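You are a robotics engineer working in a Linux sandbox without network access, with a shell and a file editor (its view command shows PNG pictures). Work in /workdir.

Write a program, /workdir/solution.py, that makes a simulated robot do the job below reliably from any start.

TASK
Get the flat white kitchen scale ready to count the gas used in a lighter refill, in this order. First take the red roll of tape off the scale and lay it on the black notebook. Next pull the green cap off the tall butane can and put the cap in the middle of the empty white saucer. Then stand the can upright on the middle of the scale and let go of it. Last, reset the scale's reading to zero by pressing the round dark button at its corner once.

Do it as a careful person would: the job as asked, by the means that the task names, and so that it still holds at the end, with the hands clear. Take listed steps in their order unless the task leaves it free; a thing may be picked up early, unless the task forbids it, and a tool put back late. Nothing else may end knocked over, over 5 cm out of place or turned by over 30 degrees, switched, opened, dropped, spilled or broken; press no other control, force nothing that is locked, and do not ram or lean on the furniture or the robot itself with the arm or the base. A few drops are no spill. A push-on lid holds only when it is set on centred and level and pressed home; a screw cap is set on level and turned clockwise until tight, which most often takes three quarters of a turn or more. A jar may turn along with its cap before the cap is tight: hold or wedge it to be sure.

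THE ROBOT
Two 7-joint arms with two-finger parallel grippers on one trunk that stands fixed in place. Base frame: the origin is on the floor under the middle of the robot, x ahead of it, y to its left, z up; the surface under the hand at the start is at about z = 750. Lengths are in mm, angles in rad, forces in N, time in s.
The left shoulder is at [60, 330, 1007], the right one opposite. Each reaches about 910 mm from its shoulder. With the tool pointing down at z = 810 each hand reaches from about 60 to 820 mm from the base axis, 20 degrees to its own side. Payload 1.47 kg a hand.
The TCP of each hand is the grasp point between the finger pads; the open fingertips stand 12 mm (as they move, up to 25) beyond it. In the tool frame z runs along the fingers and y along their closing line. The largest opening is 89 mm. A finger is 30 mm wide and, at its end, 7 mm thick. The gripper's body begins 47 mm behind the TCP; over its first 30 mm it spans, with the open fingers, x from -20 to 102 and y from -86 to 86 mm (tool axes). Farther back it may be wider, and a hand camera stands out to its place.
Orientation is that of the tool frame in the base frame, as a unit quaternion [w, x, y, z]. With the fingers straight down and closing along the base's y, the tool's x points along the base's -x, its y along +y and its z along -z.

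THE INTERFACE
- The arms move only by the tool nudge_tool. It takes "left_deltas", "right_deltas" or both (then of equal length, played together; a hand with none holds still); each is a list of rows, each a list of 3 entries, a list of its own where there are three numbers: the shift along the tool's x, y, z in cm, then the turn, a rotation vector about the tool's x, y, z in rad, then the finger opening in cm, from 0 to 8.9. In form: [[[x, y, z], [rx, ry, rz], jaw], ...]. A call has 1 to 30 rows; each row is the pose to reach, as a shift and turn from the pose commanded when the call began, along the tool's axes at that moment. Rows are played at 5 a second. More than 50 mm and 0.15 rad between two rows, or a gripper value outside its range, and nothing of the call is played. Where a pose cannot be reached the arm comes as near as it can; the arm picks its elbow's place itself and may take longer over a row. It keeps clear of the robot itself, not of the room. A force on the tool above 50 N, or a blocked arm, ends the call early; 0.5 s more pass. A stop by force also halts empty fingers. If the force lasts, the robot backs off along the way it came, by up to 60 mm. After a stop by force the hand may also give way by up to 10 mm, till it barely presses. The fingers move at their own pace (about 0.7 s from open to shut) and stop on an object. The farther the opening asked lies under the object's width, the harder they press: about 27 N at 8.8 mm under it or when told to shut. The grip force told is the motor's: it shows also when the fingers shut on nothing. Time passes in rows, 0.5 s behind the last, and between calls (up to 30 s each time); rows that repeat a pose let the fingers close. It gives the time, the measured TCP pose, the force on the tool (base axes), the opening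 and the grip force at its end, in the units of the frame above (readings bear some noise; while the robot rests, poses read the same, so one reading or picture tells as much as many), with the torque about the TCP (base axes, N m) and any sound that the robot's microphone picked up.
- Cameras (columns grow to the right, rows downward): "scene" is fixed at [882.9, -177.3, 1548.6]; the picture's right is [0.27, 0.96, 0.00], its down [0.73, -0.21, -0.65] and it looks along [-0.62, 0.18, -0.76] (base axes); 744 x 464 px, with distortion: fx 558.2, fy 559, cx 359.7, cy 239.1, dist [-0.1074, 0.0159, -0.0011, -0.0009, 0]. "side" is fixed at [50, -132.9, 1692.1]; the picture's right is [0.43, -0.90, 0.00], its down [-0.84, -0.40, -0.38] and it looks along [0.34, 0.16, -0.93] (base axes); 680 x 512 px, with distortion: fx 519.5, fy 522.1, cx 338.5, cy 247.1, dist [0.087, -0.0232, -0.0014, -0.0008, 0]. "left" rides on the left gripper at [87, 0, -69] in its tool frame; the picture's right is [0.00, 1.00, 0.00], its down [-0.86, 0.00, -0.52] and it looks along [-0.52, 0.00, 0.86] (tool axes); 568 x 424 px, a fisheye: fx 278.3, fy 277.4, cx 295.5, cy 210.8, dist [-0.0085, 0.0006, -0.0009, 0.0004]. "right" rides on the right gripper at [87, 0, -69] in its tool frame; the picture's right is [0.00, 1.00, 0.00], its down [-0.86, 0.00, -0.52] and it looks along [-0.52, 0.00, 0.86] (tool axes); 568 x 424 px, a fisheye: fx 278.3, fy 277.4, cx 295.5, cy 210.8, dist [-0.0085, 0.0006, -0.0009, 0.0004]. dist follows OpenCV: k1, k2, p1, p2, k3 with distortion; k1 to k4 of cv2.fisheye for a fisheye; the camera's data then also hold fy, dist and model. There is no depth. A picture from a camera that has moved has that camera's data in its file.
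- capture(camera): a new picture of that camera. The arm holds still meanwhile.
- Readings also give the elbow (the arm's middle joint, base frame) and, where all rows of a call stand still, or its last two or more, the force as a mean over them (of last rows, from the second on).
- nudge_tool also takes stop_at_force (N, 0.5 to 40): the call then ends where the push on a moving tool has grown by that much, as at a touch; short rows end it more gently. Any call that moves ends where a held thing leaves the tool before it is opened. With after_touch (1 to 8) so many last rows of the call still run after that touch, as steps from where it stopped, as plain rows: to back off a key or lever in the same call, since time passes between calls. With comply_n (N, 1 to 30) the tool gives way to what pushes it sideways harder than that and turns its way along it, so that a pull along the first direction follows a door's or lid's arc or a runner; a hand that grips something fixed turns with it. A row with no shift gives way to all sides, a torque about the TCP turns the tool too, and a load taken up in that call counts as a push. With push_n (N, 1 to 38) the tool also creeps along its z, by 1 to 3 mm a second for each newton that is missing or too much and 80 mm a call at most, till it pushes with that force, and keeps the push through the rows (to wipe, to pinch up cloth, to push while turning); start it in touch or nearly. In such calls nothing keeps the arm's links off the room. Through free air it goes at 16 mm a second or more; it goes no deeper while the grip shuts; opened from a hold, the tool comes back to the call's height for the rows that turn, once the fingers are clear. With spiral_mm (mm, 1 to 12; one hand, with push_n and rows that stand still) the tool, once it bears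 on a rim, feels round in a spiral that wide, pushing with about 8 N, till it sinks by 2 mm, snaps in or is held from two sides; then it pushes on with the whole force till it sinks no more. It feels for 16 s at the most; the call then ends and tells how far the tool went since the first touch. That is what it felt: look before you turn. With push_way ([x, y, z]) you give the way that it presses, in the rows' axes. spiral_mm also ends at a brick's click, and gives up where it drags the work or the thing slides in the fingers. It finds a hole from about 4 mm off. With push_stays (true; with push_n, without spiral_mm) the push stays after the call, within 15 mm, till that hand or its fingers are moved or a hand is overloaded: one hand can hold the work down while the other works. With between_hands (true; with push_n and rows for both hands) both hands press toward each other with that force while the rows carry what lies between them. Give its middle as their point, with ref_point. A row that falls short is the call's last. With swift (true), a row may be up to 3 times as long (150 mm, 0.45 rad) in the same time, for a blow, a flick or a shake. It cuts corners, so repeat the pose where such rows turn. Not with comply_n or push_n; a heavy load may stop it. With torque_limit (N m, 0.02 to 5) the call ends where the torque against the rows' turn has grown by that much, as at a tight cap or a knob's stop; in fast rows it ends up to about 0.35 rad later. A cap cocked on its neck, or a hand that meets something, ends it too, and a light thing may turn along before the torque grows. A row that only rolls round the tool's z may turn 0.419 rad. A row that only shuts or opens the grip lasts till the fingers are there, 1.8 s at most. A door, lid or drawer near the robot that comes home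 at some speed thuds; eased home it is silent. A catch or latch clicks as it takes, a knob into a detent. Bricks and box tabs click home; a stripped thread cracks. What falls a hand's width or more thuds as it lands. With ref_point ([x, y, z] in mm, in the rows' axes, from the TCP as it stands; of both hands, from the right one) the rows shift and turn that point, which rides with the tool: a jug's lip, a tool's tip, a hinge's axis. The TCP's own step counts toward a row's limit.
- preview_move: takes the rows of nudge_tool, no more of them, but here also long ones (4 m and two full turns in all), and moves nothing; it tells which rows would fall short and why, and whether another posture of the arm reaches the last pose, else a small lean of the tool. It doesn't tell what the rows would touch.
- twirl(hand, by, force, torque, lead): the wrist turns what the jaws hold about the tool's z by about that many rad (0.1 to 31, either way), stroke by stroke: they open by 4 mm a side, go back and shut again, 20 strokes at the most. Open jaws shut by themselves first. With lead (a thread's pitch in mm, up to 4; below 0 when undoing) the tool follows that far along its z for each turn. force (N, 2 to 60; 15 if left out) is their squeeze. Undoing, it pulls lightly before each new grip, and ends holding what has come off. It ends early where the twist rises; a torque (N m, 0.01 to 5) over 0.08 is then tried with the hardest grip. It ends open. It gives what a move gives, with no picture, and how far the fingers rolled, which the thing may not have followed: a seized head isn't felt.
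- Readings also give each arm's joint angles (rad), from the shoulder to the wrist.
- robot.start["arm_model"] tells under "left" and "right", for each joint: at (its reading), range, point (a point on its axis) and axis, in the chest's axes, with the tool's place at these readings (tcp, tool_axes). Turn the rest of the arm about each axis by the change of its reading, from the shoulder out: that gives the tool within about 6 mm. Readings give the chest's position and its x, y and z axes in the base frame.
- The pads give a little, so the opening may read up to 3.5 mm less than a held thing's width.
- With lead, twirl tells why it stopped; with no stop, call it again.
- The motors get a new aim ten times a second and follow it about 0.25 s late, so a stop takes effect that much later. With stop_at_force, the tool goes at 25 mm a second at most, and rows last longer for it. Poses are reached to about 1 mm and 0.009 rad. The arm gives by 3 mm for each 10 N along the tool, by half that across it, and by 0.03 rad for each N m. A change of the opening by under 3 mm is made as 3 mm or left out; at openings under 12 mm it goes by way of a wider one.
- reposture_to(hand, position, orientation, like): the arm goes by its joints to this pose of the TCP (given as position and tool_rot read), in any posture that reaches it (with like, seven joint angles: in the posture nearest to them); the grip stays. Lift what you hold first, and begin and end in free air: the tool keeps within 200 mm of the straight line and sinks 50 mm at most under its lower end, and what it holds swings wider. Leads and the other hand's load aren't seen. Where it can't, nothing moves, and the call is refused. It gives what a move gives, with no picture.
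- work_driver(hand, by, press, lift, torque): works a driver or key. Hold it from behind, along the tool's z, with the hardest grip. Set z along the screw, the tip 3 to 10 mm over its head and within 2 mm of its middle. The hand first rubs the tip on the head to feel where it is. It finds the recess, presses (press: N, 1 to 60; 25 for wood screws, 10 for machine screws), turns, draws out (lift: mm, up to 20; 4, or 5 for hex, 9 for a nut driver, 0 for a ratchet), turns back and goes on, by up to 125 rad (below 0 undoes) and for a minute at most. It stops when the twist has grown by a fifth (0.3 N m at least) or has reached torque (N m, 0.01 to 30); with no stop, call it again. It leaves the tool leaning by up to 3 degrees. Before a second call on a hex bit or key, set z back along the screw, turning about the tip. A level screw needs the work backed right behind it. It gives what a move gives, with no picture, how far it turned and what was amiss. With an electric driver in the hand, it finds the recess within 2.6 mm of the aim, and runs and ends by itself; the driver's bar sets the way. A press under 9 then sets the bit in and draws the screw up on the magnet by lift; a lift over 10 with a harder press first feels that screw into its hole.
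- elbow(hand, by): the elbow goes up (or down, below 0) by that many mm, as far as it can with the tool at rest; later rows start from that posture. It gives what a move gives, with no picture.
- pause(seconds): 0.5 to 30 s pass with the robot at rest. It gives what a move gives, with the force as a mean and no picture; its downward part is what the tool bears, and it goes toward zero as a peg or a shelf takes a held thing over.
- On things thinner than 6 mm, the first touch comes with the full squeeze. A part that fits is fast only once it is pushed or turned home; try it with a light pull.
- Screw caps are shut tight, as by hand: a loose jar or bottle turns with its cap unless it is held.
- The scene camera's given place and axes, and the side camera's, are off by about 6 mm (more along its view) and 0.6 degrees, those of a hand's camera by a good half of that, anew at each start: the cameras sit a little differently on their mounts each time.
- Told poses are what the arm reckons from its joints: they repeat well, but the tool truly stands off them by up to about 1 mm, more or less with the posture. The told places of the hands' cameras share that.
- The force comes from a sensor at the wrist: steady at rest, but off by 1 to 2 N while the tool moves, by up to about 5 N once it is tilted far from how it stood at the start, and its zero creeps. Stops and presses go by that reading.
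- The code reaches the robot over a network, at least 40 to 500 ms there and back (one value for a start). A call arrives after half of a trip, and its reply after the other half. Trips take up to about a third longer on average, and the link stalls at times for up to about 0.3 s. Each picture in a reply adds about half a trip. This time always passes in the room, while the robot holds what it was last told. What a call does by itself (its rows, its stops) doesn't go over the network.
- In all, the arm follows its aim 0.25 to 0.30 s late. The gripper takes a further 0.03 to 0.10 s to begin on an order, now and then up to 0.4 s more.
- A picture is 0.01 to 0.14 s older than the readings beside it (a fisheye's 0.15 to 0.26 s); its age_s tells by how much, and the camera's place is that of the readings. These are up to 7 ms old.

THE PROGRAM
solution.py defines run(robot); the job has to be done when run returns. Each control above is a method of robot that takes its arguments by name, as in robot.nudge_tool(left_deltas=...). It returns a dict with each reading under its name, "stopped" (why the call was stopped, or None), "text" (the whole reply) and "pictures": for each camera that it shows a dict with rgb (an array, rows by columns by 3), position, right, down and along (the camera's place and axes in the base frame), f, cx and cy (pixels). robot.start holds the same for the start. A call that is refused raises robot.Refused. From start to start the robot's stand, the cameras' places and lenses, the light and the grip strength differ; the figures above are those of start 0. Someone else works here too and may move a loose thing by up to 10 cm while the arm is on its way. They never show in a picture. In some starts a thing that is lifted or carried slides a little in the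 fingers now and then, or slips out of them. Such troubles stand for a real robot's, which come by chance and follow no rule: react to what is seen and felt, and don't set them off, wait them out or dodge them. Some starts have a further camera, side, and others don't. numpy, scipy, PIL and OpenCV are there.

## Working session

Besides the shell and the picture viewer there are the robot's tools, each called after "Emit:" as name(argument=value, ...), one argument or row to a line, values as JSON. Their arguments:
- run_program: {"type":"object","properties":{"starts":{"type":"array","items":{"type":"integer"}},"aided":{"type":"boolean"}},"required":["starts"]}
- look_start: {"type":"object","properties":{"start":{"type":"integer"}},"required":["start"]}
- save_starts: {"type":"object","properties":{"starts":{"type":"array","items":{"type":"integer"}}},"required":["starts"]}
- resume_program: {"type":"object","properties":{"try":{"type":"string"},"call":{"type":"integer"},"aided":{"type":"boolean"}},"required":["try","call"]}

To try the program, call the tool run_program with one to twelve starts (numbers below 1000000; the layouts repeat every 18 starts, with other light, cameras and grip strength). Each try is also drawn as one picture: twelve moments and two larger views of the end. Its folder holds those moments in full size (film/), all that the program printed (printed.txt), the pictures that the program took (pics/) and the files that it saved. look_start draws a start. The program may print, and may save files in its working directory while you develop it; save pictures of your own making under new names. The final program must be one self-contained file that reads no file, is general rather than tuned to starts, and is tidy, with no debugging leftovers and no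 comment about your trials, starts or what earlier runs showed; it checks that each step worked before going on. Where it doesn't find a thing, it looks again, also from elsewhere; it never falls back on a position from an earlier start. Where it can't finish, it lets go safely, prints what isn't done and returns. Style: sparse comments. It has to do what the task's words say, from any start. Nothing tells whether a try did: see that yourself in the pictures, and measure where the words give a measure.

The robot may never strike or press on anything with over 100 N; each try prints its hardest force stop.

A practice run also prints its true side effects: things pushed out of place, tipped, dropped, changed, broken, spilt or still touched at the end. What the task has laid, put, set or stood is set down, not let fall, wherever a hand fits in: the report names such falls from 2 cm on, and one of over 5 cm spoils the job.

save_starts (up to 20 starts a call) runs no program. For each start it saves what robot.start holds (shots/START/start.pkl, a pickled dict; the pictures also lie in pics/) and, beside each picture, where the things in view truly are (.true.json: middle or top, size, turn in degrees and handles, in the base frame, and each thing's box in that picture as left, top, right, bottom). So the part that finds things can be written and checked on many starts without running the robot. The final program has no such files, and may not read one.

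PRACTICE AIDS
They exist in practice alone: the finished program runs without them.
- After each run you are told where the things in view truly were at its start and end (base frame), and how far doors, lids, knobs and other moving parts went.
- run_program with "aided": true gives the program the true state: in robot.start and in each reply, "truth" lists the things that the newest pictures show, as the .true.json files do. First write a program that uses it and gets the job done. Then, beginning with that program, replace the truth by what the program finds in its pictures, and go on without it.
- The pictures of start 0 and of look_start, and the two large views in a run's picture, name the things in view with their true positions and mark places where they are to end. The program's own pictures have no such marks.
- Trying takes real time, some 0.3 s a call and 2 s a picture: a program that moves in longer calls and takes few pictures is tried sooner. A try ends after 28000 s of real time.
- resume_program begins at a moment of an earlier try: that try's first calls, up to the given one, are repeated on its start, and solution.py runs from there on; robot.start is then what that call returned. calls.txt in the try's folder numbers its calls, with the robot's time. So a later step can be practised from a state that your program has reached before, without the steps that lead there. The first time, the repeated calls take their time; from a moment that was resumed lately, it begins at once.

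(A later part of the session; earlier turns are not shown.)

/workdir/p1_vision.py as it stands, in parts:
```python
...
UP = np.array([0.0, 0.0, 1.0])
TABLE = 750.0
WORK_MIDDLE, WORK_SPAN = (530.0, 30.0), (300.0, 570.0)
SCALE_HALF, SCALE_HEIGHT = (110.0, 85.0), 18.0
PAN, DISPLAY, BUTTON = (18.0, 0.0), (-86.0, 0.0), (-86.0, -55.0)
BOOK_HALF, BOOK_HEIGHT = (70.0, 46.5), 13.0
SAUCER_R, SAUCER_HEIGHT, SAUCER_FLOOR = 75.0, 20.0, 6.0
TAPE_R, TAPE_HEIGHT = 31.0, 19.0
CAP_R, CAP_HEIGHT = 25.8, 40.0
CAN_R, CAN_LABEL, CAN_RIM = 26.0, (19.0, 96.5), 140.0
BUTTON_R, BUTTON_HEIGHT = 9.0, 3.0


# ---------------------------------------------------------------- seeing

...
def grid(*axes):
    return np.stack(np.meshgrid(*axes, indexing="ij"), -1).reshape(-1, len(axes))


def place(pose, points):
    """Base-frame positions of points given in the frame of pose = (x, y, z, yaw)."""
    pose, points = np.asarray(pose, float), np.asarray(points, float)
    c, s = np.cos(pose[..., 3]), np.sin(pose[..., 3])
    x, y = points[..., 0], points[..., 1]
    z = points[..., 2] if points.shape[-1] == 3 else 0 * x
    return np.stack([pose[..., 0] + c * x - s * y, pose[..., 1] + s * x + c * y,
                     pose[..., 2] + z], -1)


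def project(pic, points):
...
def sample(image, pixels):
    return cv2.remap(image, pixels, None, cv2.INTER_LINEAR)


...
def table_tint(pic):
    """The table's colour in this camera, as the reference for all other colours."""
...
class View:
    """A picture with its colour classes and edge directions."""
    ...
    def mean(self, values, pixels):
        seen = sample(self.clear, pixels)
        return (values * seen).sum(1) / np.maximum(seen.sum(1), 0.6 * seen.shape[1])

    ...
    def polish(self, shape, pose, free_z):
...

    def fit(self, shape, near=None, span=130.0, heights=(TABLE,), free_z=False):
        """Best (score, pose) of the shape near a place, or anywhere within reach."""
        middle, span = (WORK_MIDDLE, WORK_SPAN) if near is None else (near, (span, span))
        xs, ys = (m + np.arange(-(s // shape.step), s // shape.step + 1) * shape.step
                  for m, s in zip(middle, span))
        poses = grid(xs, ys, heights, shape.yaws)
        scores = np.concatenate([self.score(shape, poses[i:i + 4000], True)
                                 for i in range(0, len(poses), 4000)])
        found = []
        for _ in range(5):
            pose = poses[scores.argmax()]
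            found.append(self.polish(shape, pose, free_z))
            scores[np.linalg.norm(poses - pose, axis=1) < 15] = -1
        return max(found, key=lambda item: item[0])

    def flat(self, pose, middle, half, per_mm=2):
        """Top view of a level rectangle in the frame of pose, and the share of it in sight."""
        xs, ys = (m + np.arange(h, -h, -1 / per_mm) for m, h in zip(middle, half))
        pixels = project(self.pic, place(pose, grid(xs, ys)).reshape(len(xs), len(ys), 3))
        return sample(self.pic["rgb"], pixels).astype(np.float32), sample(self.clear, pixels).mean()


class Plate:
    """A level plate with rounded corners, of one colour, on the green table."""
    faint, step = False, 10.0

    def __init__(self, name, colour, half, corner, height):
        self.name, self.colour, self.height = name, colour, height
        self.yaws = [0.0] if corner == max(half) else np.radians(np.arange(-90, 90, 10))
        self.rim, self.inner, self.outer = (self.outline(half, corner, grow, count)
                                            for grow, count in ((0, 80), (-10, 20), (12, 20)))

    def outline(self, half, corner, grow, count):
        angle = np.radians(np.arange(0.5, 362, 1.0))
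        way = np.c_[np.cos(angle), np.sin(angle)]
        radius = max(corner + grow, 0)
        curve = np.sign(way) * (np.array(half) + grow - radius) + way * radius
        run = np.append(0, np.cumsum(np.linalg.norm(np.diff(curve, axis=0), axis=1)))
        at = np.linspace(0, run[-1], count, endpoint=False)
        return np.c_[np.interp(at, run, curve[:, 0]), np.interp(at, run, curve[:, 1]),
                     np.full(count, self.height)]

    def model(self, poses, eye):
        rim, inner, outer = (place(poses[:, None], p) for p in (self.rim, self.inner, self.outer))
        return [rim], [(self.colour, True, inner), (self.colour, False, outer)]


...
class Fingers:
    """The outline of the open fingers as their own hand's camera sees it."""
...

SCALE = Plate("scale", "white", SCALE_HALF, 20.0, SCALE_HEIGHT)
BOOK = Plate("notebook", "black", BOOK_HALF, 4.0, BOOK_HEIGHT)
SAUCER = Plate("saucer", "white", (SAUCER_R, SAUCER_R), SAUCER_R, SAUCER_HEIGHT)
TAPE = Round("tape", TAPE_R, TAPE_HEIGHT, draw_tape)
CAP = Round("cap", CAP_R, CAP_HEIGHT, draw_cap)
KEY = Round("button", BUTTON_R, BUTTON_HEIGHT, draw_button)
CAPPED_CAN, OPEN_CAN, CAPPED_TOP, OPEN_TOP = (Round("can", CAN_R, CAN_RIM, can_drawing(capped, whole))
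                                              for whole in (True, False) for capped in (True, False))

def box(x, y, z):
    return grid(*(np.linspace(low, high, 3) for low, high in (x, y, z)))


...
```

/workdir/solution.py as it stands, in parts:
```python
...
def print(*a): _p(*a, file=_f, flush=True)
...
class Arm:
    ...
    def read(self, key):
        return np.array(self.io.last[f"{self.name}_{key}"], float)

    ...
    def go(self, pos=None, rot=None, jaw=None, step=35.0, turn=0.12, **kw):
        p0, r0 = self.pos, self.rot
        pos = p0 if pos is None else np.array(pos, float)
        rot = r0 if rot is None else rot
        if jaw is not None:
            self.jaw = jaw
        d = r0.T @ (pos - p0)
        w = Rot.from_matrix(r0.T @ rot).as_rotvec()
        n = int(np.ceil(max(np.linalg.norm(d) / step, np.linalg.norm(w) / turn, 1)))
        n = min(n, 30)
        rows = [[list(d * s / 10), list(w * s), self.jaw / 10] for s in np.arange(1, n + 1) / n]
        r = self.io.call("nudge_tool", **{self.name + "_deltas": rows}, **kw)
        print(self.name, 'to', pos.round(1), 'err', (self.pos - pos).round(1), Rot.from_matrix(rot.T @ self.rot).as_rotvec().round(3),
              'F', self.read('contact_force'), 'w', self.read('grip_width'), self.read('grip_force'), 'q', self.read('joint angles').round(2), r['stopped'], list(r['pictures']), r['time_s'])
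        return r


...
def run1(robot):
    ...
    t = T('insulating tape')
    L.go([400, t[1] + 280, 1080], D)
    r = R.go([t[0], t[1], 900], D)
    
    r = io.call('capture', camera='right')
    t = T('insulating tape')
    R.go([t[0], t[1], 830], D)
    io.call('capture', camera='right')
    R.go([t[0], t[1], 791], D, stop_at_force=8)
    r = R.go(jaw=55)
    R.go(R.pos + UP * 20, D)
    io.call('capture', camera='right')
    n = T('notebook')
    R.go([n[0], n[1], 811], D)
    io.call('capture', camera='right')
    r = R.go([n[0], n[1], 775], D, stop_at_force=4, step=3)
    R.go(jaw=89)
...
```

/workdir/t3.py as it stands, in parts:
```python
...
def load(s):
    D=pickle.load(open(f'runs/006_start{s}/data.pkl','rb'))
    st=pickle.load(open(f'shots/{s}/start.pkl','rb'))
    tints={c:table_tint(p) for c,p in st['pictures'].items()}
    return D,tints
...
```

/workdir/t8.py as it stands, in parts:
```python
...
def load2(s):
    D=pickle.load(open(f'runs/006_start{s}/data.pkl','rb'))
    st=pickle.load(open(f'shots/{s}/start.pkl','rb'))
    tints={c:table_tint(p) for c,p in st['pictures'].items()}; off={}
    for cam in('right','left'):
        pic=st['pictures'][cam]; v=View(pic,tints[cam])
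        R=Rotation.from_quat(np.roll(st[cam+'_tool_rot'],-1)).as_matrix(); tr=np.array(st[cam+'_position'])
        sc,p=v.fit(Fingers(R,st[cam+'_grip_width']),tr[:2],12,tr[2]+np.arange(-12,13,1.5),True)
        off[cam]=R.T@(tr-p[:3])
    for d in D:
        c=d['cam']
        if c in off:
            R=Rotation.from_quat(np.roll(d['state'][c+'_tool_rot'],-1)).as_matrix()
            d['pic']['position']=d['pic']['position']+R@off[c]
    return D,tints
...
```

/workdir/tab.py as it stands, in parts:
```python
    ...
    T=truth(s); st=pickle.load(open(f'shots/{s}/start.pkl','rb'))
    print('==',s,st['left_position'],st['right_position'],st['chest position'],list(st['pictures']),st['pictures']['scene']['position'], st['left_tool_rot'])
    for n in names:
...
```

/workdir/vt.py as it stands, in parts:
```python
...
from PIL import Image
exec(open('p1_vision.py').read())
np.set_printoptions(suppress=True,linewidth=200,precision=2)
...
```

View /workdir/v/a.png

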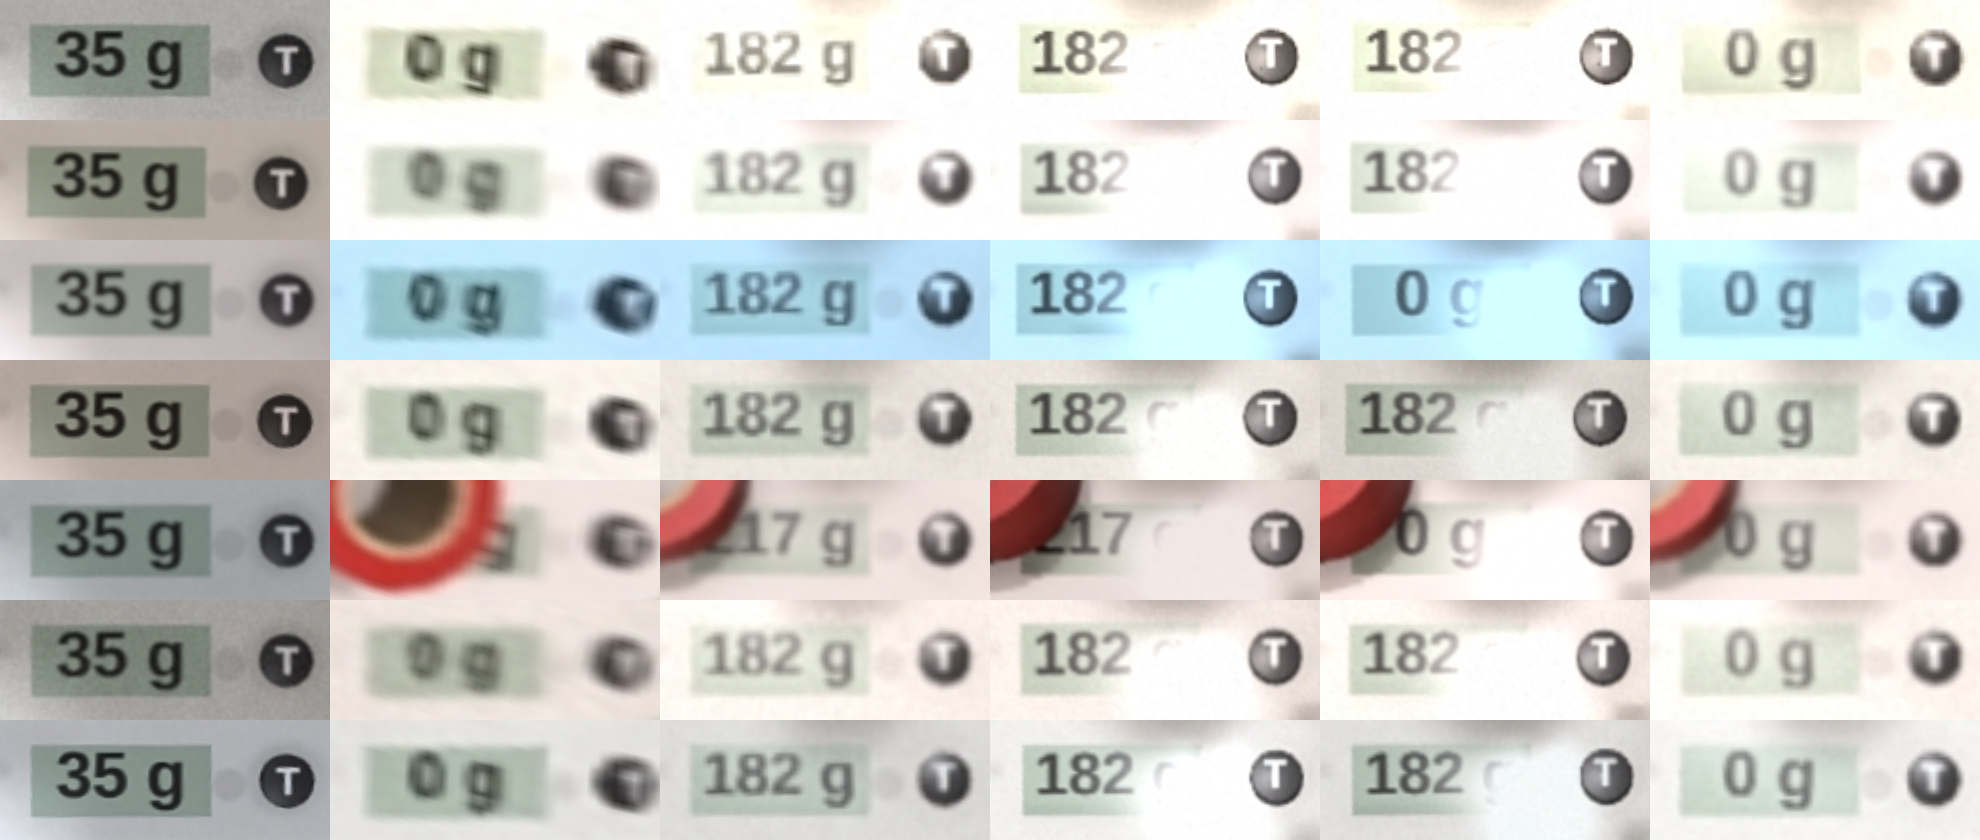

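```bash
cd /workdir && python - <<'E'
s=open('p1_vision.py').read()
a=s.index("    def fit(self");b=s.index("class Plate")
s=s[:a]+'''    def fit(self, shape, near=None, span=130.0, heights=(TABLE,), free_z=False):
        """Best (score, pose) of the shape near a pose, or anywhere within reach."""
        middle, spans, step = WORK_MIDDLE, WORK_SPAN, shape.step
        found = []
        if near is not None:
            middle, spans = near[:2], (span, span)
            if shape.faint:
                step = min(step, max(2, np.linalg.norm(near[:3] + UP * shape.height - self.eye) / 50))
            if free_z or near[2] in heights:
                found.append(self.polish(shape, near, free_z))
        xs, ys = (m + np.arange(-(s // step), s // step + 1) * step for m, s in zip(middle, spans))
        poses = grid(xs, ys, heights, shape.yaws)
        scores = np.concatenate([self.score(shape, poses[i:i + 4000], True)
                                 for i in range(0, len(poses), 4000)])
        for _ in range(6):
            pose = poses[scores.argmax()]
            found.append(self.polish(shape, pose, free_z))
            scores[np.linalg.norm(poses - pose, axis=1) < 2.5 * step] = -1
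        return max(found, key=lambda item: item[0])

    def patch(self, scale, middle, half):
        """Grey top view of a part of the scale at 2 px a mm, and the share of it in sight."""
        xs, ys = (m + np.arange(-h, h, 0.5) for m, h in zip(middle, half))
        points = place(scale, grid(xs, ys, [SCALE_HEIGHT])).reshape(len(xs), len(ys), 3)
        pixels = project(self.pic, points)
        return sample(self.pic["rgb"], pixels).mean(-1) + 1, sample(self.clear, pixels).mean()

    def button_contrast(self, scale):
        grey, share = self.patch(scale, BUTTON, (12, 12))
        return (1 - np.percentile(grey, 15) / np.percentile(grey, 85)) * (share > 0.9)

    def shows_zero(self, scale):
        """Whether the display reads "0 g", told by the width of its text; None if illegible."""
        grey, share = self.patch(scale, DISPLAY, (9, 29))
        grey = cv2.GaussianBlur(grey, (0, 0), 1)
        paper = cv2.morphologyEx(grey, cv2.MORPH_CLOSE, np.ones((1, 17)), borderType=cv2.BORDER_REPLICATE)
        ink = np.percentile(1 - grey / paper, 85, axis=0)
        if share < 0.99 or ink.max() < 0.08:
            return None
        ends = np.abs(np.flatnonzero(ink > 0.35 * ink.max())[[0, -1]] / 2 - 29)
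        if ends.max() > 20:
            return False
        return True if ends.min() > 10 else None


'''+s[b:]
s=s.replace('''    def __init__(self, name, colour, half, corner, height):
        self.name, self.colour, self.height = name, colour, height
''','''    def __init__(self, name, colour, half, corner, height, floor):
        self.name, self.colour, self.height, self.floor = name, colour, height, floor
        self.half, self.corner = np.array(half), corner
''').replace("self.outline(half, corner, grow, count)","self.outline(grow, count)").replace("def outline(self, half, corner, grow, count)","def outline(self, grow, count)").replace("max(corner + grow, 0)","max(self.corner + grow, 0)").replace("(np.array(half) + grow - radius)","(self.half + grow - radius)")
s=s.replace('''    def model(self, poses, eye):
        rim, inner''','''    def outside(self, pose, spot):
        """How far a place lies outside the outline; below zero inside."""
        offset = np.abs(place([0, 0, 0, -pose[3]], spot[:2] - pose[:2])[:2]) - self.half + self.corner
        return np.linalg.norm(np.maximum(offset, 0)) + min(offset.max(), 0) - self.corner

    def model(self, poses, eye):
        rim, inner''')
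s=s.replace('SCALE_HALF, 20.0, SCALE_HEIGHT)','SCALE_HALF, 20.0, SCALE_HEIGHT - 2, SCALE_HEIGHT)').replace('4.0, BOOK_HEIGHT)','4.0, BOOK_HEIGHT, BOOK_HEIGHT)').replace('SAUCER_R, SAUCER_HEIGHT)\n','SAUCER_R, SAUCER_HEIGHT, SAUCER_FLOOR)\n')
s=s.replace("BUTTON_R, BUTTON_HEIGHT = 9.0, 3.0","BUTTON_R, BUTTON_HEIGHT = 9.0, 3.0\n\nOPEN, HIGH, CARRY, SIDE_DIP = 89.0, 1010.0, TABLE + 30, 6.0\nCAN_GRIP, REACH_DOWN, MATCH, TRIES = 100.0, 650.0, 0.5, 5")
s=s[:s.index("def box(")]
open('p1_vision.py','w').write(s)
E
cat > p2_move.py <<'E'
# ---------------------------------------------------------------- moving

class Stuck(Exception):
    """A step cannot be finished."""


def apart(a, b):
    return np.linalg.norm(np.subtract(a[:2], b[:2]))


def toward(a, b, most):
    """The level step from a to b, cut to a length."""
    return np.append(np.subtract(b[:2], a[:2]), 0) * min(1, most / (apart(a, b) + 1e-9))


def tool_axes(heading, dip):
    """Axes of a hand that points toward heading and down by dip (degrees), its camera on top."""
    h, d = np.radians([heading, dip])
    z = np.array([np.cos(h) * np.cos(d), np.sin(h) * np.cos(d), -np.sin(d)])
    x = np.array([np.cos(h) * np.sin(d), np.sin(h) * np.sin(d), np.cos(d)])
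    return np.c_[x, np.cross(z, x), z]


def tip_reach(opening):
    return np.interp(opening, [0, 30, 60, 89], [24, 23, 19.5, 12])


def box(*ranges):
    return grid(*(np.linspace(low, high, 3) for low, high in ranges))


def clearance(points, tcp, heading):
    """Least distance of points from a hand that points down, taken as a few boxes."""
    boxes = np.array([[(-15, 15), (-53, 53), (-47, 22)], [(-20, 102), (-86, 86), (-77, -47)],
                      [(-40, 110), (-60, 60), (-250, -77)], [(-70, 0), (-35, 35), (-180, -115)]])
    local = ((points - tcp) @ tool_axes(heading, 90))[:, None]
    gaps = np.maximum(boxes[..., 0] - local, local - boxes[..., 1])
    return (np.linalg.norm(np.maximum(gaps, 0), axis=-1) + np.minimum(gaps.max(-1), 0)).min()


class Camera:
    def __init__(self, robot, name):
        self.robot, self.name = robot, name
        self.tint = table_tint(robot.start["pictures"][name])

    def view(self, pic):
        return View(pic, self.tint)

    def look(self):
        return self.view(self.robot.capture(camera=self.name)["pictures"][self.name])


class Arm(Camera):
    def __init__(self, robot, name, readings):
        super().__init__(robot, name)
        self.readings, self.side = readings, 1 if name == "left" else -1
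        self.shoulder = np.add(robot.start["chest position"], [60, 330 * self.side, 0])
        self.jaw, self.load, self.heading = OPEN, None, 180.0
        self.read_angles()
        self.mount = self.find_mount(robot.start["pictures"][name])

    @property
    def tcp(self):
        return np.array(self.readings[self.name + "_position"], float)

    @property
    def axes(self):
        return Rotation.from_quat(np.roll(self.readings[self.name + "_tool_rot"], -1)).as_matrix()

    @property
    def width(self):
        return self.readings[self.name + "_grip_width"]

    def read_angles(self):
        x, y, z = self.axes.T
        self.heading += (np.degrees(np.arctan2(y[0], -y[1])) - self.heading + 180) % 360 - 180
        self.dip = np.degrees(np.arctan2(-z[2], x[2]))

    def bearing(self, spot):
        return np.degrees(np.arctan2(spot[1] - self.shoulder[1], spot[0] - self.shoulder[0]))

    def find_mount(self, pic):
        """How far the camera sits off its told place, judged by where it sees the fingers."""
        score, pose = View(pic, self.tint).fit(Fingers(self.axes, self.width), np.append(self.tcp, 0), 13,
                                               self.tcp[2] + np.arange(-13, 14, 1.5), True)
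        return (self.tcp - pose[:3]) @ self.axes * (score > 0.6)

    def view(self, pic):
        gap, tip = self.width / 2, tip_reach(self.width)
        solids = [box((-38, 38), (-55, 55), (-110, -66))]
        for sign in (-1, 1):
            solids.append(box((-16, 16), (sign * gap, sign * (gap + 11)), (-25, tip + 1)))
            solids.append(box((-19, 19), (sign * (gap + 2), sign * (gap + 42)), (-70, -24)))
        pic = dict(pic, position=pic["position"] + self.axes @ self.mount)
        return View(pic, self.tint, [self.tcp + solid @ self.axes.T for solid in solids])

    def play(self, rows, **stops):
        rows = [[list(shift / 10), list(turn), self.jaw / 10] for shift, turn in rows]
        reply = self.robot.nudge_tool(**{self.name + "_deltas": rows}, **stops)
        self.readings.update(reply)
        return reply

    def move(self, to, heading=None, dip=None, step=35.0, **stops):
        """Go straight to a pose; False if something stopped the hand or it fell short."""
        goal = np.array([*to[:3], self.heading if heading is None else heading,
                         self.dip if dip is None else dip])
        while True:
            here = np.array([*self.tcp, self.heading, self.dip])
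            count = int(max(np.linalg.norm((goal - here)[:3]) / step, np.hypot(*(goal - here)[3:]) / 7)) + 1
            way = np.linspace(here, goal, count + 1)[1:23]
            reply = self.play([((p[:3] - self.tcp) @ self.axes,
                                Rotation.from_matrix(self.axes.T @ tool_axes(*p[3:])).as_rotvec())
                               for p in way], **stops)
            self.heading, self.dip = way[-1, 3:]
            turned = Rotation.from_matrix(self.axes.T @ tool_axes(self.heading, self.dip)).magnitude()
            if turned > 0.04:
                self.read_angles()
            if reply["stopped"] or turned > 0.1 or np.linalg.norm(self.tcp - way[-1, :3]) > 15:
                return False
            if len(way) == count:
                return True

    def shift(self, by, **options):
        return self.move(self.tcp + by, **options)

    def set_jaw(self, opening):
        self.jaw = opening
        self.play([(np.zeros(3), np.zeros(3))])

    def grip(self, shape):
        self.set_jaw(2 * shape.radius - 12)
        self.load = shape
        return self.holds()

    def holds(self):
        return self.load is not None and abs(self.width - 2 * self.load.radius) < 6

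    def let_go(self):
        """Lower a held thing until it rests, open the fingers and draw the hand away."""
        if self.holds():
            lowest = TABLE + (25 if self.dip > 45 else CAN_GRIP - 8)
            self.move([*self.tcp[:2], lowest], step=3, stop_at_force=4)
        self.set_jaw(OPEN)
        self.load = None
        if self.dip > 45:
            self.shift(UP * 60)
        else:
            back = -tool_axes(self.heading, 0)[:, 2]
            self.shift(back * 100 + UP * 15)
            self.shift(back * 50 + UP * 90)

    def press(self, depth, force):
        """Push down to a force and come straight back; True if something clicked."""
        depths = [*np.arange(2, depth, 2), depth - 10, depth - 20]
        reply = self.play([(UP * d, np.zeros(3)) for d in depths], stop_at_force=force, after_touch=2)
        return "click" in reply["text"].partition("heard")[2]


E
cat > p3_task.py <<'E'
# ---------------------------------------------------------------- the job

class Job:
    def __init__(self, robot):
        self.robot, readings = robot, dict(robot.start)
        self.left, self.right = Arm(robot, "left", readings), Arm(robot, "right", readings)
        self.cameras = [self.right, self.left] + [Camera(robot, name) for name in robot.start["pictures"]
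                                                  if name not in ("left", "right")]
        self.seen, self.can, self.can_top = {}, CAPPED_CAN, CAPPED_TOP

    def floor(self, spot):
        """Height of the surface under a place."""
        for plate in (SCALE, BOOK, SAUCER):
            if plate.name in self.seen and plate.outside(self.seen[plate.name], spot) < 0:
                return TABLE + plate.floor
        return TABLE

    def match(self, view, shape, near):
        if isinstance(shape, Plate):
            return view.fit(shape, near)
        loose = view.fit(shape, near, heights=(TABLE + 2, TABLE + 16), free_z=True)
        resting = view.fit(shape, loose[1], 25, (self.floor(loose[1]),))
        return resting if resting[0] > loose[0] - 0.08 else loose

    def spot(self, view, shape):
        """The thing's pose in this view, or None; the last sighting of each thing is kept."""
        last = self.seen.get(shape.name)
        score, pose = self.match(view, shape, last)
        unmoved = last is not None and apart(pose, last) < 6
        if score < MATCH - 0.1 * unmoved:
            if last is not None:
                score, pose = self.match(view, shape, None)
            if score < MATCH:
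                return None
        if shape is SCALE:
            turns = [pose, pose + [0, 0, 0, np.pi]]
            pose = max(turns, key=view.button_contrast if last is None else lambda p: np.cos(p[3] - last[3]))
        self.seen[shape.name] = pose
        return pose

    def search(self, arm, shape):
        """Look with this hand's camera, then with the others, then from other places."""
        for camera in sorted(self.cameras, key=lambda camera: camera is not arm):
            if self.spot(camera.look(), shape) is not None:
                return self.seen[shape.name]
        for free in (self.left, self.right):
            if free.load is None and free.dip > 45:
                back = [*free.tcp[:2], max(free.tcp[2], HIGH)]
                free.move(back)
                for x, y in ((450, 330), (560, 160), (350, 160)):
                    free.move([x, y * free.side, HIGH + 50])
                    pose = self.spot(free.look(), shape)
                    if pose is not None:
                        break
                free.move(back)
                if pose is not None:
                    return pose
        raise Stuck(f"the {shape.name} is not to be found")

    def survey(self):
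        views = [camera.view(self.robot.start["pictures"][camera.name]) for camera in self.cameras]
        for shape in (SCALE, BOOK, SAUCER, TAPE, self.can):
            if not any(self.spot(view, shape) is not None for view in views):
                self.search(self.right, shape)
        self.park_left()

    def park_left(self):
        """Keep the left hand high over the saucer, where it has the scale in view."""
        saucer = self.seen[SAUCER.name]
        self.travel(self.left, [saucer[0], saucer[1] + 30, HIGH], self.side_heading(self.seen["can"]) + 360)

    def side_heading(self, spot):
        return self.right.bearing(spot) + 45

    def pan(self):
        return place(self.seen[SCALE.name], [*PAN, SCALE_HEIGHT])

    def can_points(self):
        angle, height = grid(np.arange(0, 6.2, 0.3), np.arange(20, 181, 20)).T
        return place(self.seen["can"], np.c_[CAN_R * np.cos(angle), CAN_R * np.sin(angle), height])

    def free_heading(self, arm, tcp, tried=()):
        """The heading that keeps a hand pointing down clear of the can, the rims and the button."""
        points = np.vstack([self.can_points(), place(self.seen[SCALE.name], [[*BUTTON, 24]])]
                           + [place(self.seen[plate.name], plate.rim) for plate in (SCALE, BOOK, SAUCER)])
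        points = points[(points[:, 2] > tcp[2] - 22) & (np.linalg.norm(points[:, :2] - tcp[:2], axis=1) > 20)]
        headings = arm.heading + np.arange(-360, 361, 10)
        twist = (headings - arm.bearing(tcp) - 180) * arm.side

        def merit(heading):
            repeat = any(abs((heading - old + 90) % 180 - 90) < 35 for old in tried)
            return min(clearance(points, tcp, heading), 28) - 0.05 * abs(heading - arm.heading) - 12 * repeat

        return max(headings[(twist > 25) & (twist < 335)], key=merit)

    def travel(self, arm, to, heading=None, step=35.0):
        """Move a hand that points down, over the top of the can if that stands in the way."""
        heading = arm.heading if heading is None else heading
        way, can = np.linspace([*arm.tcp, arm.heading], [*to, heading], 20), self.can_points()
        gaps = [clearance(can, p[:3], p[3]) for p in way]
        if min(gaps) < min(20, gaps[0] - 3, gaps[-1] - 3):
            arm.move([*arm.tcp[:2], max(arm.tcp[2], HIGH)], step=step)
            arm.move([*to[:2], max(to[2], HIGH)], heading, step=step)
        return arm.move(to, heading, 90, step)

    def point_down(self, arm):
        if arm.dip < 45:
            arm.move([*arm.tcp[:2], HIGH + 20], dip=90)

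    def in_hand(self, arm, shape, below, slack=(-14, 8)):
        """Pose of a thing whose base is about so far below the grip, or None."""
        expected = np.append(arm.tcp - UP * below, 0)
        score, pose = arm.look().fit(shape, expected, 14, expected[2] + np.arange(*slack, 2.0), True)
        return pose if score > MATCH - 0.1 else None

    # ------------------------------------------------------------ tape and cap

    def pick_up(self, arm, shape, grip_height, tried):
        for _ in range(2 * TRIES):
            pose = self.seen[shape.name]
            grip = pose[:3] + UP * grip_height
            self.travel(arm, grip + UP * 40, self.free_heading(arm, grip, tried))
            if np.linalg.norm((self.search(arm, shape) - pose)[:3]) < 3:
                break
        else:
            return False
        if not arm.move(self.seen[shape.name][:3] + UP * grip_height, stop_at_force=6):
            tried.append(arm.heading)
        else:
            pose = self.spot(arm.look(), shape)
            if pose is not None and apart(pose, arm.tcp) < 7 and arm.grip(shape):
                arm.move([*arm.tcp[:2], CARRY + grip_height], step=10)
                return True
        arm.let_go()
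        return False

    def put_down(self, arm, shape, grip_height, plate):
        offset = -UP * grip_height
        for _ in range(2 * TRIES):
            if not arm.holds():
                break
            self.travel(arm, np.append(self.seen[plate.name][:2], CARRY + 2) - offset, step=25)
            if not arm.holds():
                break
            goal, held = self.search(arm, plate), self.in_hand(arm, shape, grip_height)
            if held is not None:
                offset = held[:3] - arm.tcp
            if apart(arm.tcp + offset, goal) < 2.5:
                break
        arm.let_go()
        self.seen[shape.name] = np.append(arm.tcp[:2], [self.floor(arm.tcp), 0])
        arm.shift(UP * 70)

    def bring(self, arm, shape, grip_height, plate, slack):
        """See to it that a thing lies in the middle of a plate."""
        tried = []
        for _ in range(TRIES):
            if arm.load is shape:
                self.put_down(arm, shape, grip_height, plate)
            if apart(self.search(arm, plate), self.search(arm, shape)) < slack:
                return
            self.point_down(arm)
            self.pick_up(arm, shape, grip_height, tried)
        raise Stuck(f"the {shape.name} could not be put in its place")

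    def move_tape(self):
        self.bring(self.right, TAPE, TAPE_HEIGHT + 4, BOOK, 14)

    def move_cap(self):
        for _ in range(TRIES):
            if self.can is OPEN_CAN:
                self.bring(self.left, CAP, CAP_HEIGHT - 12, SAUCER, 8)
                self.park_left()
                return
            self.pull_cap()
        raise Stuck("the cap does not come off")

    def pull_cap(self):
        left = self.left
        if not self.right.holds():
            self.grasp_can()
        can = self.held_can()
        if can is not None and apart(can, left.shoulder) > REACH_DOWN:
            can = self.carry_can(can[:3] + toward(can, self.pan(), 1.3 * (apart(can, left.shoulder) - REACH_DOWN) + 35))
        if can is not None:
            left.move([*can[:2], can[2] + CAN_RIM + CAP_HEIGHT + 45], self.right.heading + 360)
            can = self.held_can()
        if can is None:
            self.park_left()
            self.right.let_go()
            return
        grip = can[:3] + UP * (CAN_RIM + CAP_HEIGHT - 12)
        left.move(grip + UP * 35)
        if left.move(grip, stop_at_force=6) and left.grip(CAP):
            left.move(grip + UP * 24, step=4)
            left.move(grip + UP * 50, step=13)
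            self.can_top = OPEN_TOP
            if self.held_can() is not None:
                self.can = OPEN_CAN
                self.seen[CAP.name] = np.append(can[:2], [TABLE, 0])
                left.shift(toward(left.tcp, self.seen[SAUCER.name], 90), step=25)
                return
            self.can_top = CAPPED_TOP
        left.let_go()

    # ------------------------------------------------------------ can

    def held_can(self):
        can = self.in_hand(self.right, self.can_top, CAN_GRIP, (-42, 30))
        if can is None or not self.right.holds():
            return None
        self.seen["can"] = can
        return can

    def grasp_can(self):
        """Take the can from the side, in short stages with a look before each."""
        arm = self.right
        for _ in range(TRIES):
            can = self.search(arm, self.can)
            heading = self.side_heading(can)
            back = -tool_axes(heading, 0)[:, 2]
            stage = can[:3] + UP * (CAN_GRIP + 100) + back * 140
            if arm.dip > 45:
                arm.move([*(arm.tcp + stage)[:2] / 2, HIGH], heading)
            arm.move(stage, heading, SIDE_DIP)
            for gap, slack in ((100, 30), (50, 8), (0, 5)):
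                last, can = can, self.spot(arm.look(), self.can)
                guard = {"stop_at_force": 5} if gap == 0 else {}
                if can is None or apart(can, last) > slack:
                    break
                if not arm.move(can[:3] + UP * CAN_GRIP + back * gap, **guard):
                    break
            else:
                can = self.in_hand(arm, self.can_top, CAN_GRIP)
                if can is not None and apart(can, arm.tcp) < 9 and arm.grip(self.can):
                    return
            if apart(arm.tcp, stage) > 20:
                arm.let_go()
        raise Stuck("the can could not be gripped")

    def carry_can(self, goal):
        """Carry the can low in short steps, making up for any sliding; None if it is lost."""
        arm = self.right
        for _ in range(40):
            can = self.held_can()
            if can is None:
                return None
            slid = arm.tcp[2] - can[2] - CAN_GRIP
            on_edge = abs(SCALE.outside(self.seen[SCALE.name], can)) < CAN_R
            if slid > 16 and can[2] < self.floor(can) + 4 and not on_edge:
                arm.set_jaw(OPEN)
                arm.move(can[:3] + UP * CAN_GRIP, stop_at_force=5)
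                arm.grip(self.can)
            elif can[2] < CARRY - 5:
                arm.shift(UP * (CARRY - can[2]), step=10)
            elif apart(can, goal) > 2:
                to = arm.tcp + toward(can, goal, 22)
                arm.move(to, self.side_heading(to), step=12)
            else:
                return can
        return None

    def stand_can(self):
        arm = self.right
        for _ in range(TRIES):
            self.search(self.left, SCALE)
            if not arm.holds():
                can = self.search(arm, self.can)
                if apart(can, self.pan()) < 9:
                    return
                self.grasp_can()
            for _ in range(TRIES):
                can = self.carry_can(self.pan())
                self.search(self.left, SCALE)
                if can is None or apart(can, self.pan()) < 4:
                    break
            arm.let_go()
        raise Stuck("the can could not be stood on the scale")

    # ------------------------------------------------------------ button

    def button(self):
        return place(self.seen[SCALE.name], [*BUTTON, SCALE_HEIGHT])

    def reads_zero(self):
        """Read the display, from other places too if need be; None if it stays illegible."""
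        arm = self.right
        for offset in ([0, 0, 200], [50, -40, 230], [0, 60, 260]):
            self.travel(arm, place(self.seen[SCALE.name], np.add([*BUTTON, 0], offset)))
            self.robot.pause(seconds=2)
            view = arm.look()
            scale = self.spot(view, SCALE)
            zero = None if scale is None else view.shows_zero(scale)
            if zero is not None:
                return zero
        return None

    def aim_at_button(self):
        """Bring the shut fingers 25 mm over the button."""
        arm = self.right
        for height in (170, 60) + (60,) * TRIES:
            tcp = self.button() + UP * (BUTTON_HEIGHT + tip_reach(0))
            self.travel(arm, tcp + UP * height, self.free_heading(arm, tcp))
            view = arm.look()
            if self.spot(view, SCALE) is None:
                self.search(self.left, SCALE)
            score, button = view.fit(KEY, np.append(self.button(), 0), 10, (TABLE + SCALE_HEIGHT,))
            if height < 100 and score > MATCH and apart(button, arm.tcp) < 5:
                return arm.move([*button[:2], tcp[2] + 10])
        return False

    def tare(self):
        arm = self.right
        self.point_down(arm)
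        arm.set_jaw(0)
        for force in (8, 18, 32):
            if not self.aim_at_button():
                raise Stuck("the button could not be reached")
            clicked = arm.press(20 + force / 2, force)
            zero = self.reads_zero()
            if clicked and not zero:
                zero = self.reads_zero()
            if zero:
                return
            if clicked or zero is None:
                raise Stuck("the button was pressed, but the display was not seen to read zero")
        raise Stuck("the button does not give")


def run(robot):
    job = Job(robot)
    steps = [("find the things", job.survey),
             ("lay the tape on the notebook", job.move_tape),
             ("put the cap in the saucer", job.move_cap),
             ("stand the can on the scale", job.stand_can),
             ("zero the scale", job.tare)]
    for index, (_, step) in enumerate(steps):
        try:
            step()
        except (Stuck, robot.Refused) as trouble:
            for arm in (job.left, job.right):
                if arm.load is not None:
                    arm.let_go()
            print(f"Stopped: {trouble}. Not done:", "; ".join(name for name, _ in steps[index:]))
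            return
    print("Done: the scale bears the open can and reads zero.")
E
cat > p9_dev.py <<'E'


# ---- development logging (not in the final file)
import functools as _ft, pickle as _pk, traceback as _tb
np.set_printoptions(suppress=True, precision=1, linewidth=250)
_log = open('log.txt', 'w'); _D = []; _T = {}
def _L(*a): print(*a, file=_log, flush=True)
class _Rob:
    def __init__(s, r): s.r, s.start, s.Refused, s.n, s.t = r, r.start, r.Refused, 0, 0; s.truth(r.start)
    def truth(s, r):
        tr = r.get('truth') or []
        if isinstance(tr, dict): tr = tr['things']
        for t in tr:
            o = _T.get(t['name'])
            if t['name'] in ('insulating tape', 'notebook', 'butane can', 'can cap', 'kitchen scale', 'parts saucer') and o and np.abs(np.array(o['centre']) - t['centre']).max() > 1.5:
                _L('      TRUE', t['name'], t['centre'], t['yaw'], t['tilt'], t['foot_top_z'])
            _T[t['name']] = t
    def __getattr__(s, name):
        def f(**kw):
            r = getattr(s.r, name)(**kw); s.n += 1; s.t = r.get('time_s', s.t); s.truth(r)
            if name == 'nudge_tool':
                h = 'left' if 'left_deltas' in kw else 'right'; rows = kw[h + '_deltas']
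                _L(f'#{s.n} t={s.t}', h, len(rows), 'rows jaw', round(rows[-1][2] * 10), {k: v for k, v in kw.items() if 'deltas' not in k} or '', '->', np.array(r[h + '_position']), 'F', np.array(r[h + '_contact_force']), 'w', r[h + '_grip_width'], r[h + '_grip_force'], 'q', np.array(r[h + '_joint angles']), (r['stopped'] or '')[:110], 'HEARD' + r['text'].split('heard')[1][:40].replace('\n', ' ') if 'heard' in r['text'] else '')
            else: _L(f'#{s.n}', name, kw)
            return r
        return f
def _wrap(cls, name, fmt):
    f = getattr(cls, name)
    @_ft.wraps(f)
    def g(self, *a, **k):
        if fmt is None: _L('==', name, *[getattr(x, 'name', x) for x in a])
        r = f(self, *a, **k)
        if fmt is not None: _L('    ', name, *fmt(self, a, r))
        return r
    setattr(cls, name, g)
_wrap(View, 'fit', lambda s, a, r: (getattr(a[0], 'name', 'fingers'), '%.2f' % r[0], r[1][:3], '%.1f' % np.degrees(r[1][3]) if r[1][3] else ''))
_wrap(View, 'shows_zero', lambda s, a, r: (r,))
_wrap(Job, 'free_heading', lambda s, a, r: (r,))
for _n in 'move_tape move_cap stand_can tare pick_up put_down pull_cap grasp_can carry_can reads_zero aim_at_button'.split(): _wrap(Job, _n, None)
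_wrap(Arm, 'let_go', None)
_run = run
def run(robot):
    try: _run(_Rob(robot))
    except Exception: _L(_tb.format_exc()); raise
E
cat > build.sh <<'E'
#!/bin/bash
cd /workdir; if [ "$1" = final ]; then cat p1_vision.py p2_move.py p3_task.py > solution.py; else cat p1_vision.py p2_move.py p3_task.py p9_dev.py > solution.py; fi; python -m py_compile solution.py && wc -l solution.py
E
chmod +x build.sh; cp solution.py aided_script.py; ./build.sh; python - <<'E'
import pickle
for s in range(0,38,3):
    st=pickle.load(open(f'/workdir/shots/{s}/start.pkl','rb')); print(s,st['chest position'],st['chest axes'][0],st['left_position'],st['right_position'],st['arm_model']['left']['point'][1],st['left_grip_width'])
E
```

```text
876 solution.py
0 [0.0, -0.0, 1006.9] [1.0, 0.0, 0.0] [417.9, 198.5, 1062.0] [363.7, -144.9, 1120.7] [60.0, 330.0, 0.0] 88.7
3 [-0.1, -0.1, 1006.8] [1.0, 0.0, 0.0] [364.8, 141.4, 1082.4] [359.0, -157.7, 1136.4] [60.0, 330.0, 0.0] 88.8
6 [0.1, -0.1, 1006.9] [1.0, -0.0002, 0.0] [438.2, 149.0, 1041.9] [408.3, -217.3, 1057.3] [60.0, 330.0, 0.0] 88.7
9 [0.0, -0.0, 1006.9] [1.0, -0.0002, 0.0] [421.4, 190.7, 1063.5] [437.9, -150.1, 1056.0] [60.0, 330.0, 0.0] 88.8
12 [0.1, -0.1, 1007.1] [1.0, 0.0, 0.0] [464.6, 342.7, 1043.6] [467.7, -149.1, 1045.2] [60.0, 330.0, 0.0] 88.8
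15 [0.0, -0.0, 1007.0] [1.0, -0.0002, 0.0] [392.5, 245.4, 1117.6] [376.8, -106.5, 1094.8] [60.0, 330.0, 0.0] 89.0
18 [0.1, -0.1, 1007.0] [1.0, -0.0002, 0.0] [425.3, 183.4, 1051.7] [418.8, -197.0, 1085.3] [60.0, 330.0, 0.0] 88.8
21 [0.0, -0.0, 1006.9] [1.0, -0.0002, 0.0] [371.5, 125.0, 1110.9] [420.8, -191.9, 1068.5] [60.0, 330.0, 0.0] 88.8
24 [0.0, -0.1, 1006.9] [1.0, -0.0002, 0.0] [372.8, 120.5, 1074.5] [368.4, -132.1, 1076.3] [60.0, 330.0, 0.0] 88.7
27 [-0.0, 0.2, 1007.1] [1.0, -0.0002, 0.0] [364.2, 143.0, 1116.7] [370.0, -127.7, 1118.5] [60.0, 330.0, 0.0] 88.8
30 [-0.2, 0.0, 1006.9] [1.0, 0.0, 0.0] [374.9, 271.3, 1078.1] [377.3, -103.6, 1127.1] [60.0, 330.0, 0.0] 88.8
33 [0.0, -0.1, 1007.0] [1.0, -0.0002, 0.0] [352.4, 170.8, 1117.8] [442.5, -134.2, 1057.1] [60.0, 330.0, 0.0] 88.8
36 [-0.0, 0.0, 1007.0] [1.0, 0.0, 0.0] [361.4, 150.2, 1113.3] [366.7, -137.0, 1075.1] [60.0, 330.0, 0.0] 88.9
```

Emit:
run_program(
  starts=[0],
  aided=true,
)

```text
start 0: the program ran to its end; ended at 138 s after 95 calls; force stops 0; side effects: none; picture: runs/007_start0/film.png
truly, at the start (base frame, mm): insulating tape middle [418.0, 0.0, 777.0], turned -90.0 degrees; notebook middle [380.0, -300.0, 756.0], turned -90.0 degrees; butane can middle [619.0, 8.0, 828.0], turned -90.0 degrees; kitchen scale pan top [418.0, 0.0, 768.0], turned -90.0 degrees; kitchen scale tare button middle [314.0, -55.0, 769.0], slid to -0.0 (shut 0.0, open 2.0); parts saucer middle [410.0, 250.0, 760.0], turned -90.0 degrees; can cap middle [618.0, 7.0, 911.0], turned -90.0 degrees; kitchen scale middle [400.0, 0.0, 759.0], turned -90.0 degrees; nozzle insulator middle [637.0, 195.0, 754.0], turned -62.0 degrees; yellow lighter flame lever middle [643.0, 236.0, 760.0], turned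 to 0.0 degrees (shut -14.0, open 14.0); yellow lighter gas lever middle [649.0, 251.0, 762.0], slid to -0.0 (shut 0.0, open 4.0); small screwdriver middle [675.0, 143.0, 758.0], turned 51.0 degrees; gas lighter middle [712.0, 267.0, 758.0], turned 12.0 degrees; lighter cover middle [648.0, 335.0, 755.0], turned 58.0 degrees; gas hose middle [680.0, 260.0, 757.0]; ignition wire middle [686.0, 265.0, 761.0]
truly, at the end (base frame, mm): insulating tape middle [380.0, -305.0, 772.0], turned -90.0 degrees; notebook middle [380.0, -300.0, 756.0], turned -90.0 degrees; butane can middle [420.0, 4.0, 846.0], turned -80.0 degrees; kitchen scale pan top [418.0, 0.0, 768.0], turned -90.0 degrees; kitchen scale tare button middle [314.0, -55.0, 769.0], slid to -0.0 (shut 0.0, open 2.0); butane can stem middle [420.0, 4.0, 933.0], slid to -0.0 (shut 0.0, open 3.0); kitchen scale middle [400.0, 0.0, 759.0], turned -90.0 degrees; can cap middle [411.0, 250.0, 776.0], turned -89.0 degrees; parts saucer middle [410.0, 250.0, 760.0], turned -90.0 degrees; yellow lighter flame lever middle [643.0, 236.0, 760.0], turned to 0.0 degrees (shut -14.0, open 14.0); yellow lighter gas lever middle [649.0, 251.0, 762.0], slid to -0.0 (shut 0.0, open 4.0); lighter cover middle [648.0, 335.0, 755.0], turned 58.0 degrees; nozzle insulator middle [637.0, 195.0, 754.0], turned -62.0 degrees; lighter cover middle [625.0, -93.0, 764.0], turned 3.0 degrees; gas lighter middle [712.0, 267.0, 758.0], turned 12.0 degrees; gas hose middle [680.0, 260.0, 757.0]
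truly, parts that move: kitchen scale tare button slides from 0 (shut) to 2 (open) mm: -0 at the start, -0 to -0 on the way, -0 at the end; yellow lighter flame lever turns from -14 (shut) to 14 (open) degrees: 0 at the start, 0 to 0 on the way, 0 at the end; yellow lighter gas lever slides from 0 (shut) to 4 (open) mm: -0 at the start, -0 to -0 on the way, -0 at the end; butane can stem slides from 0 (shut) to 3 (open) mm: -0 at the start, -0 to -0 on the way, -0 at the end
Done: the scale bears the open can and reads zero.
```

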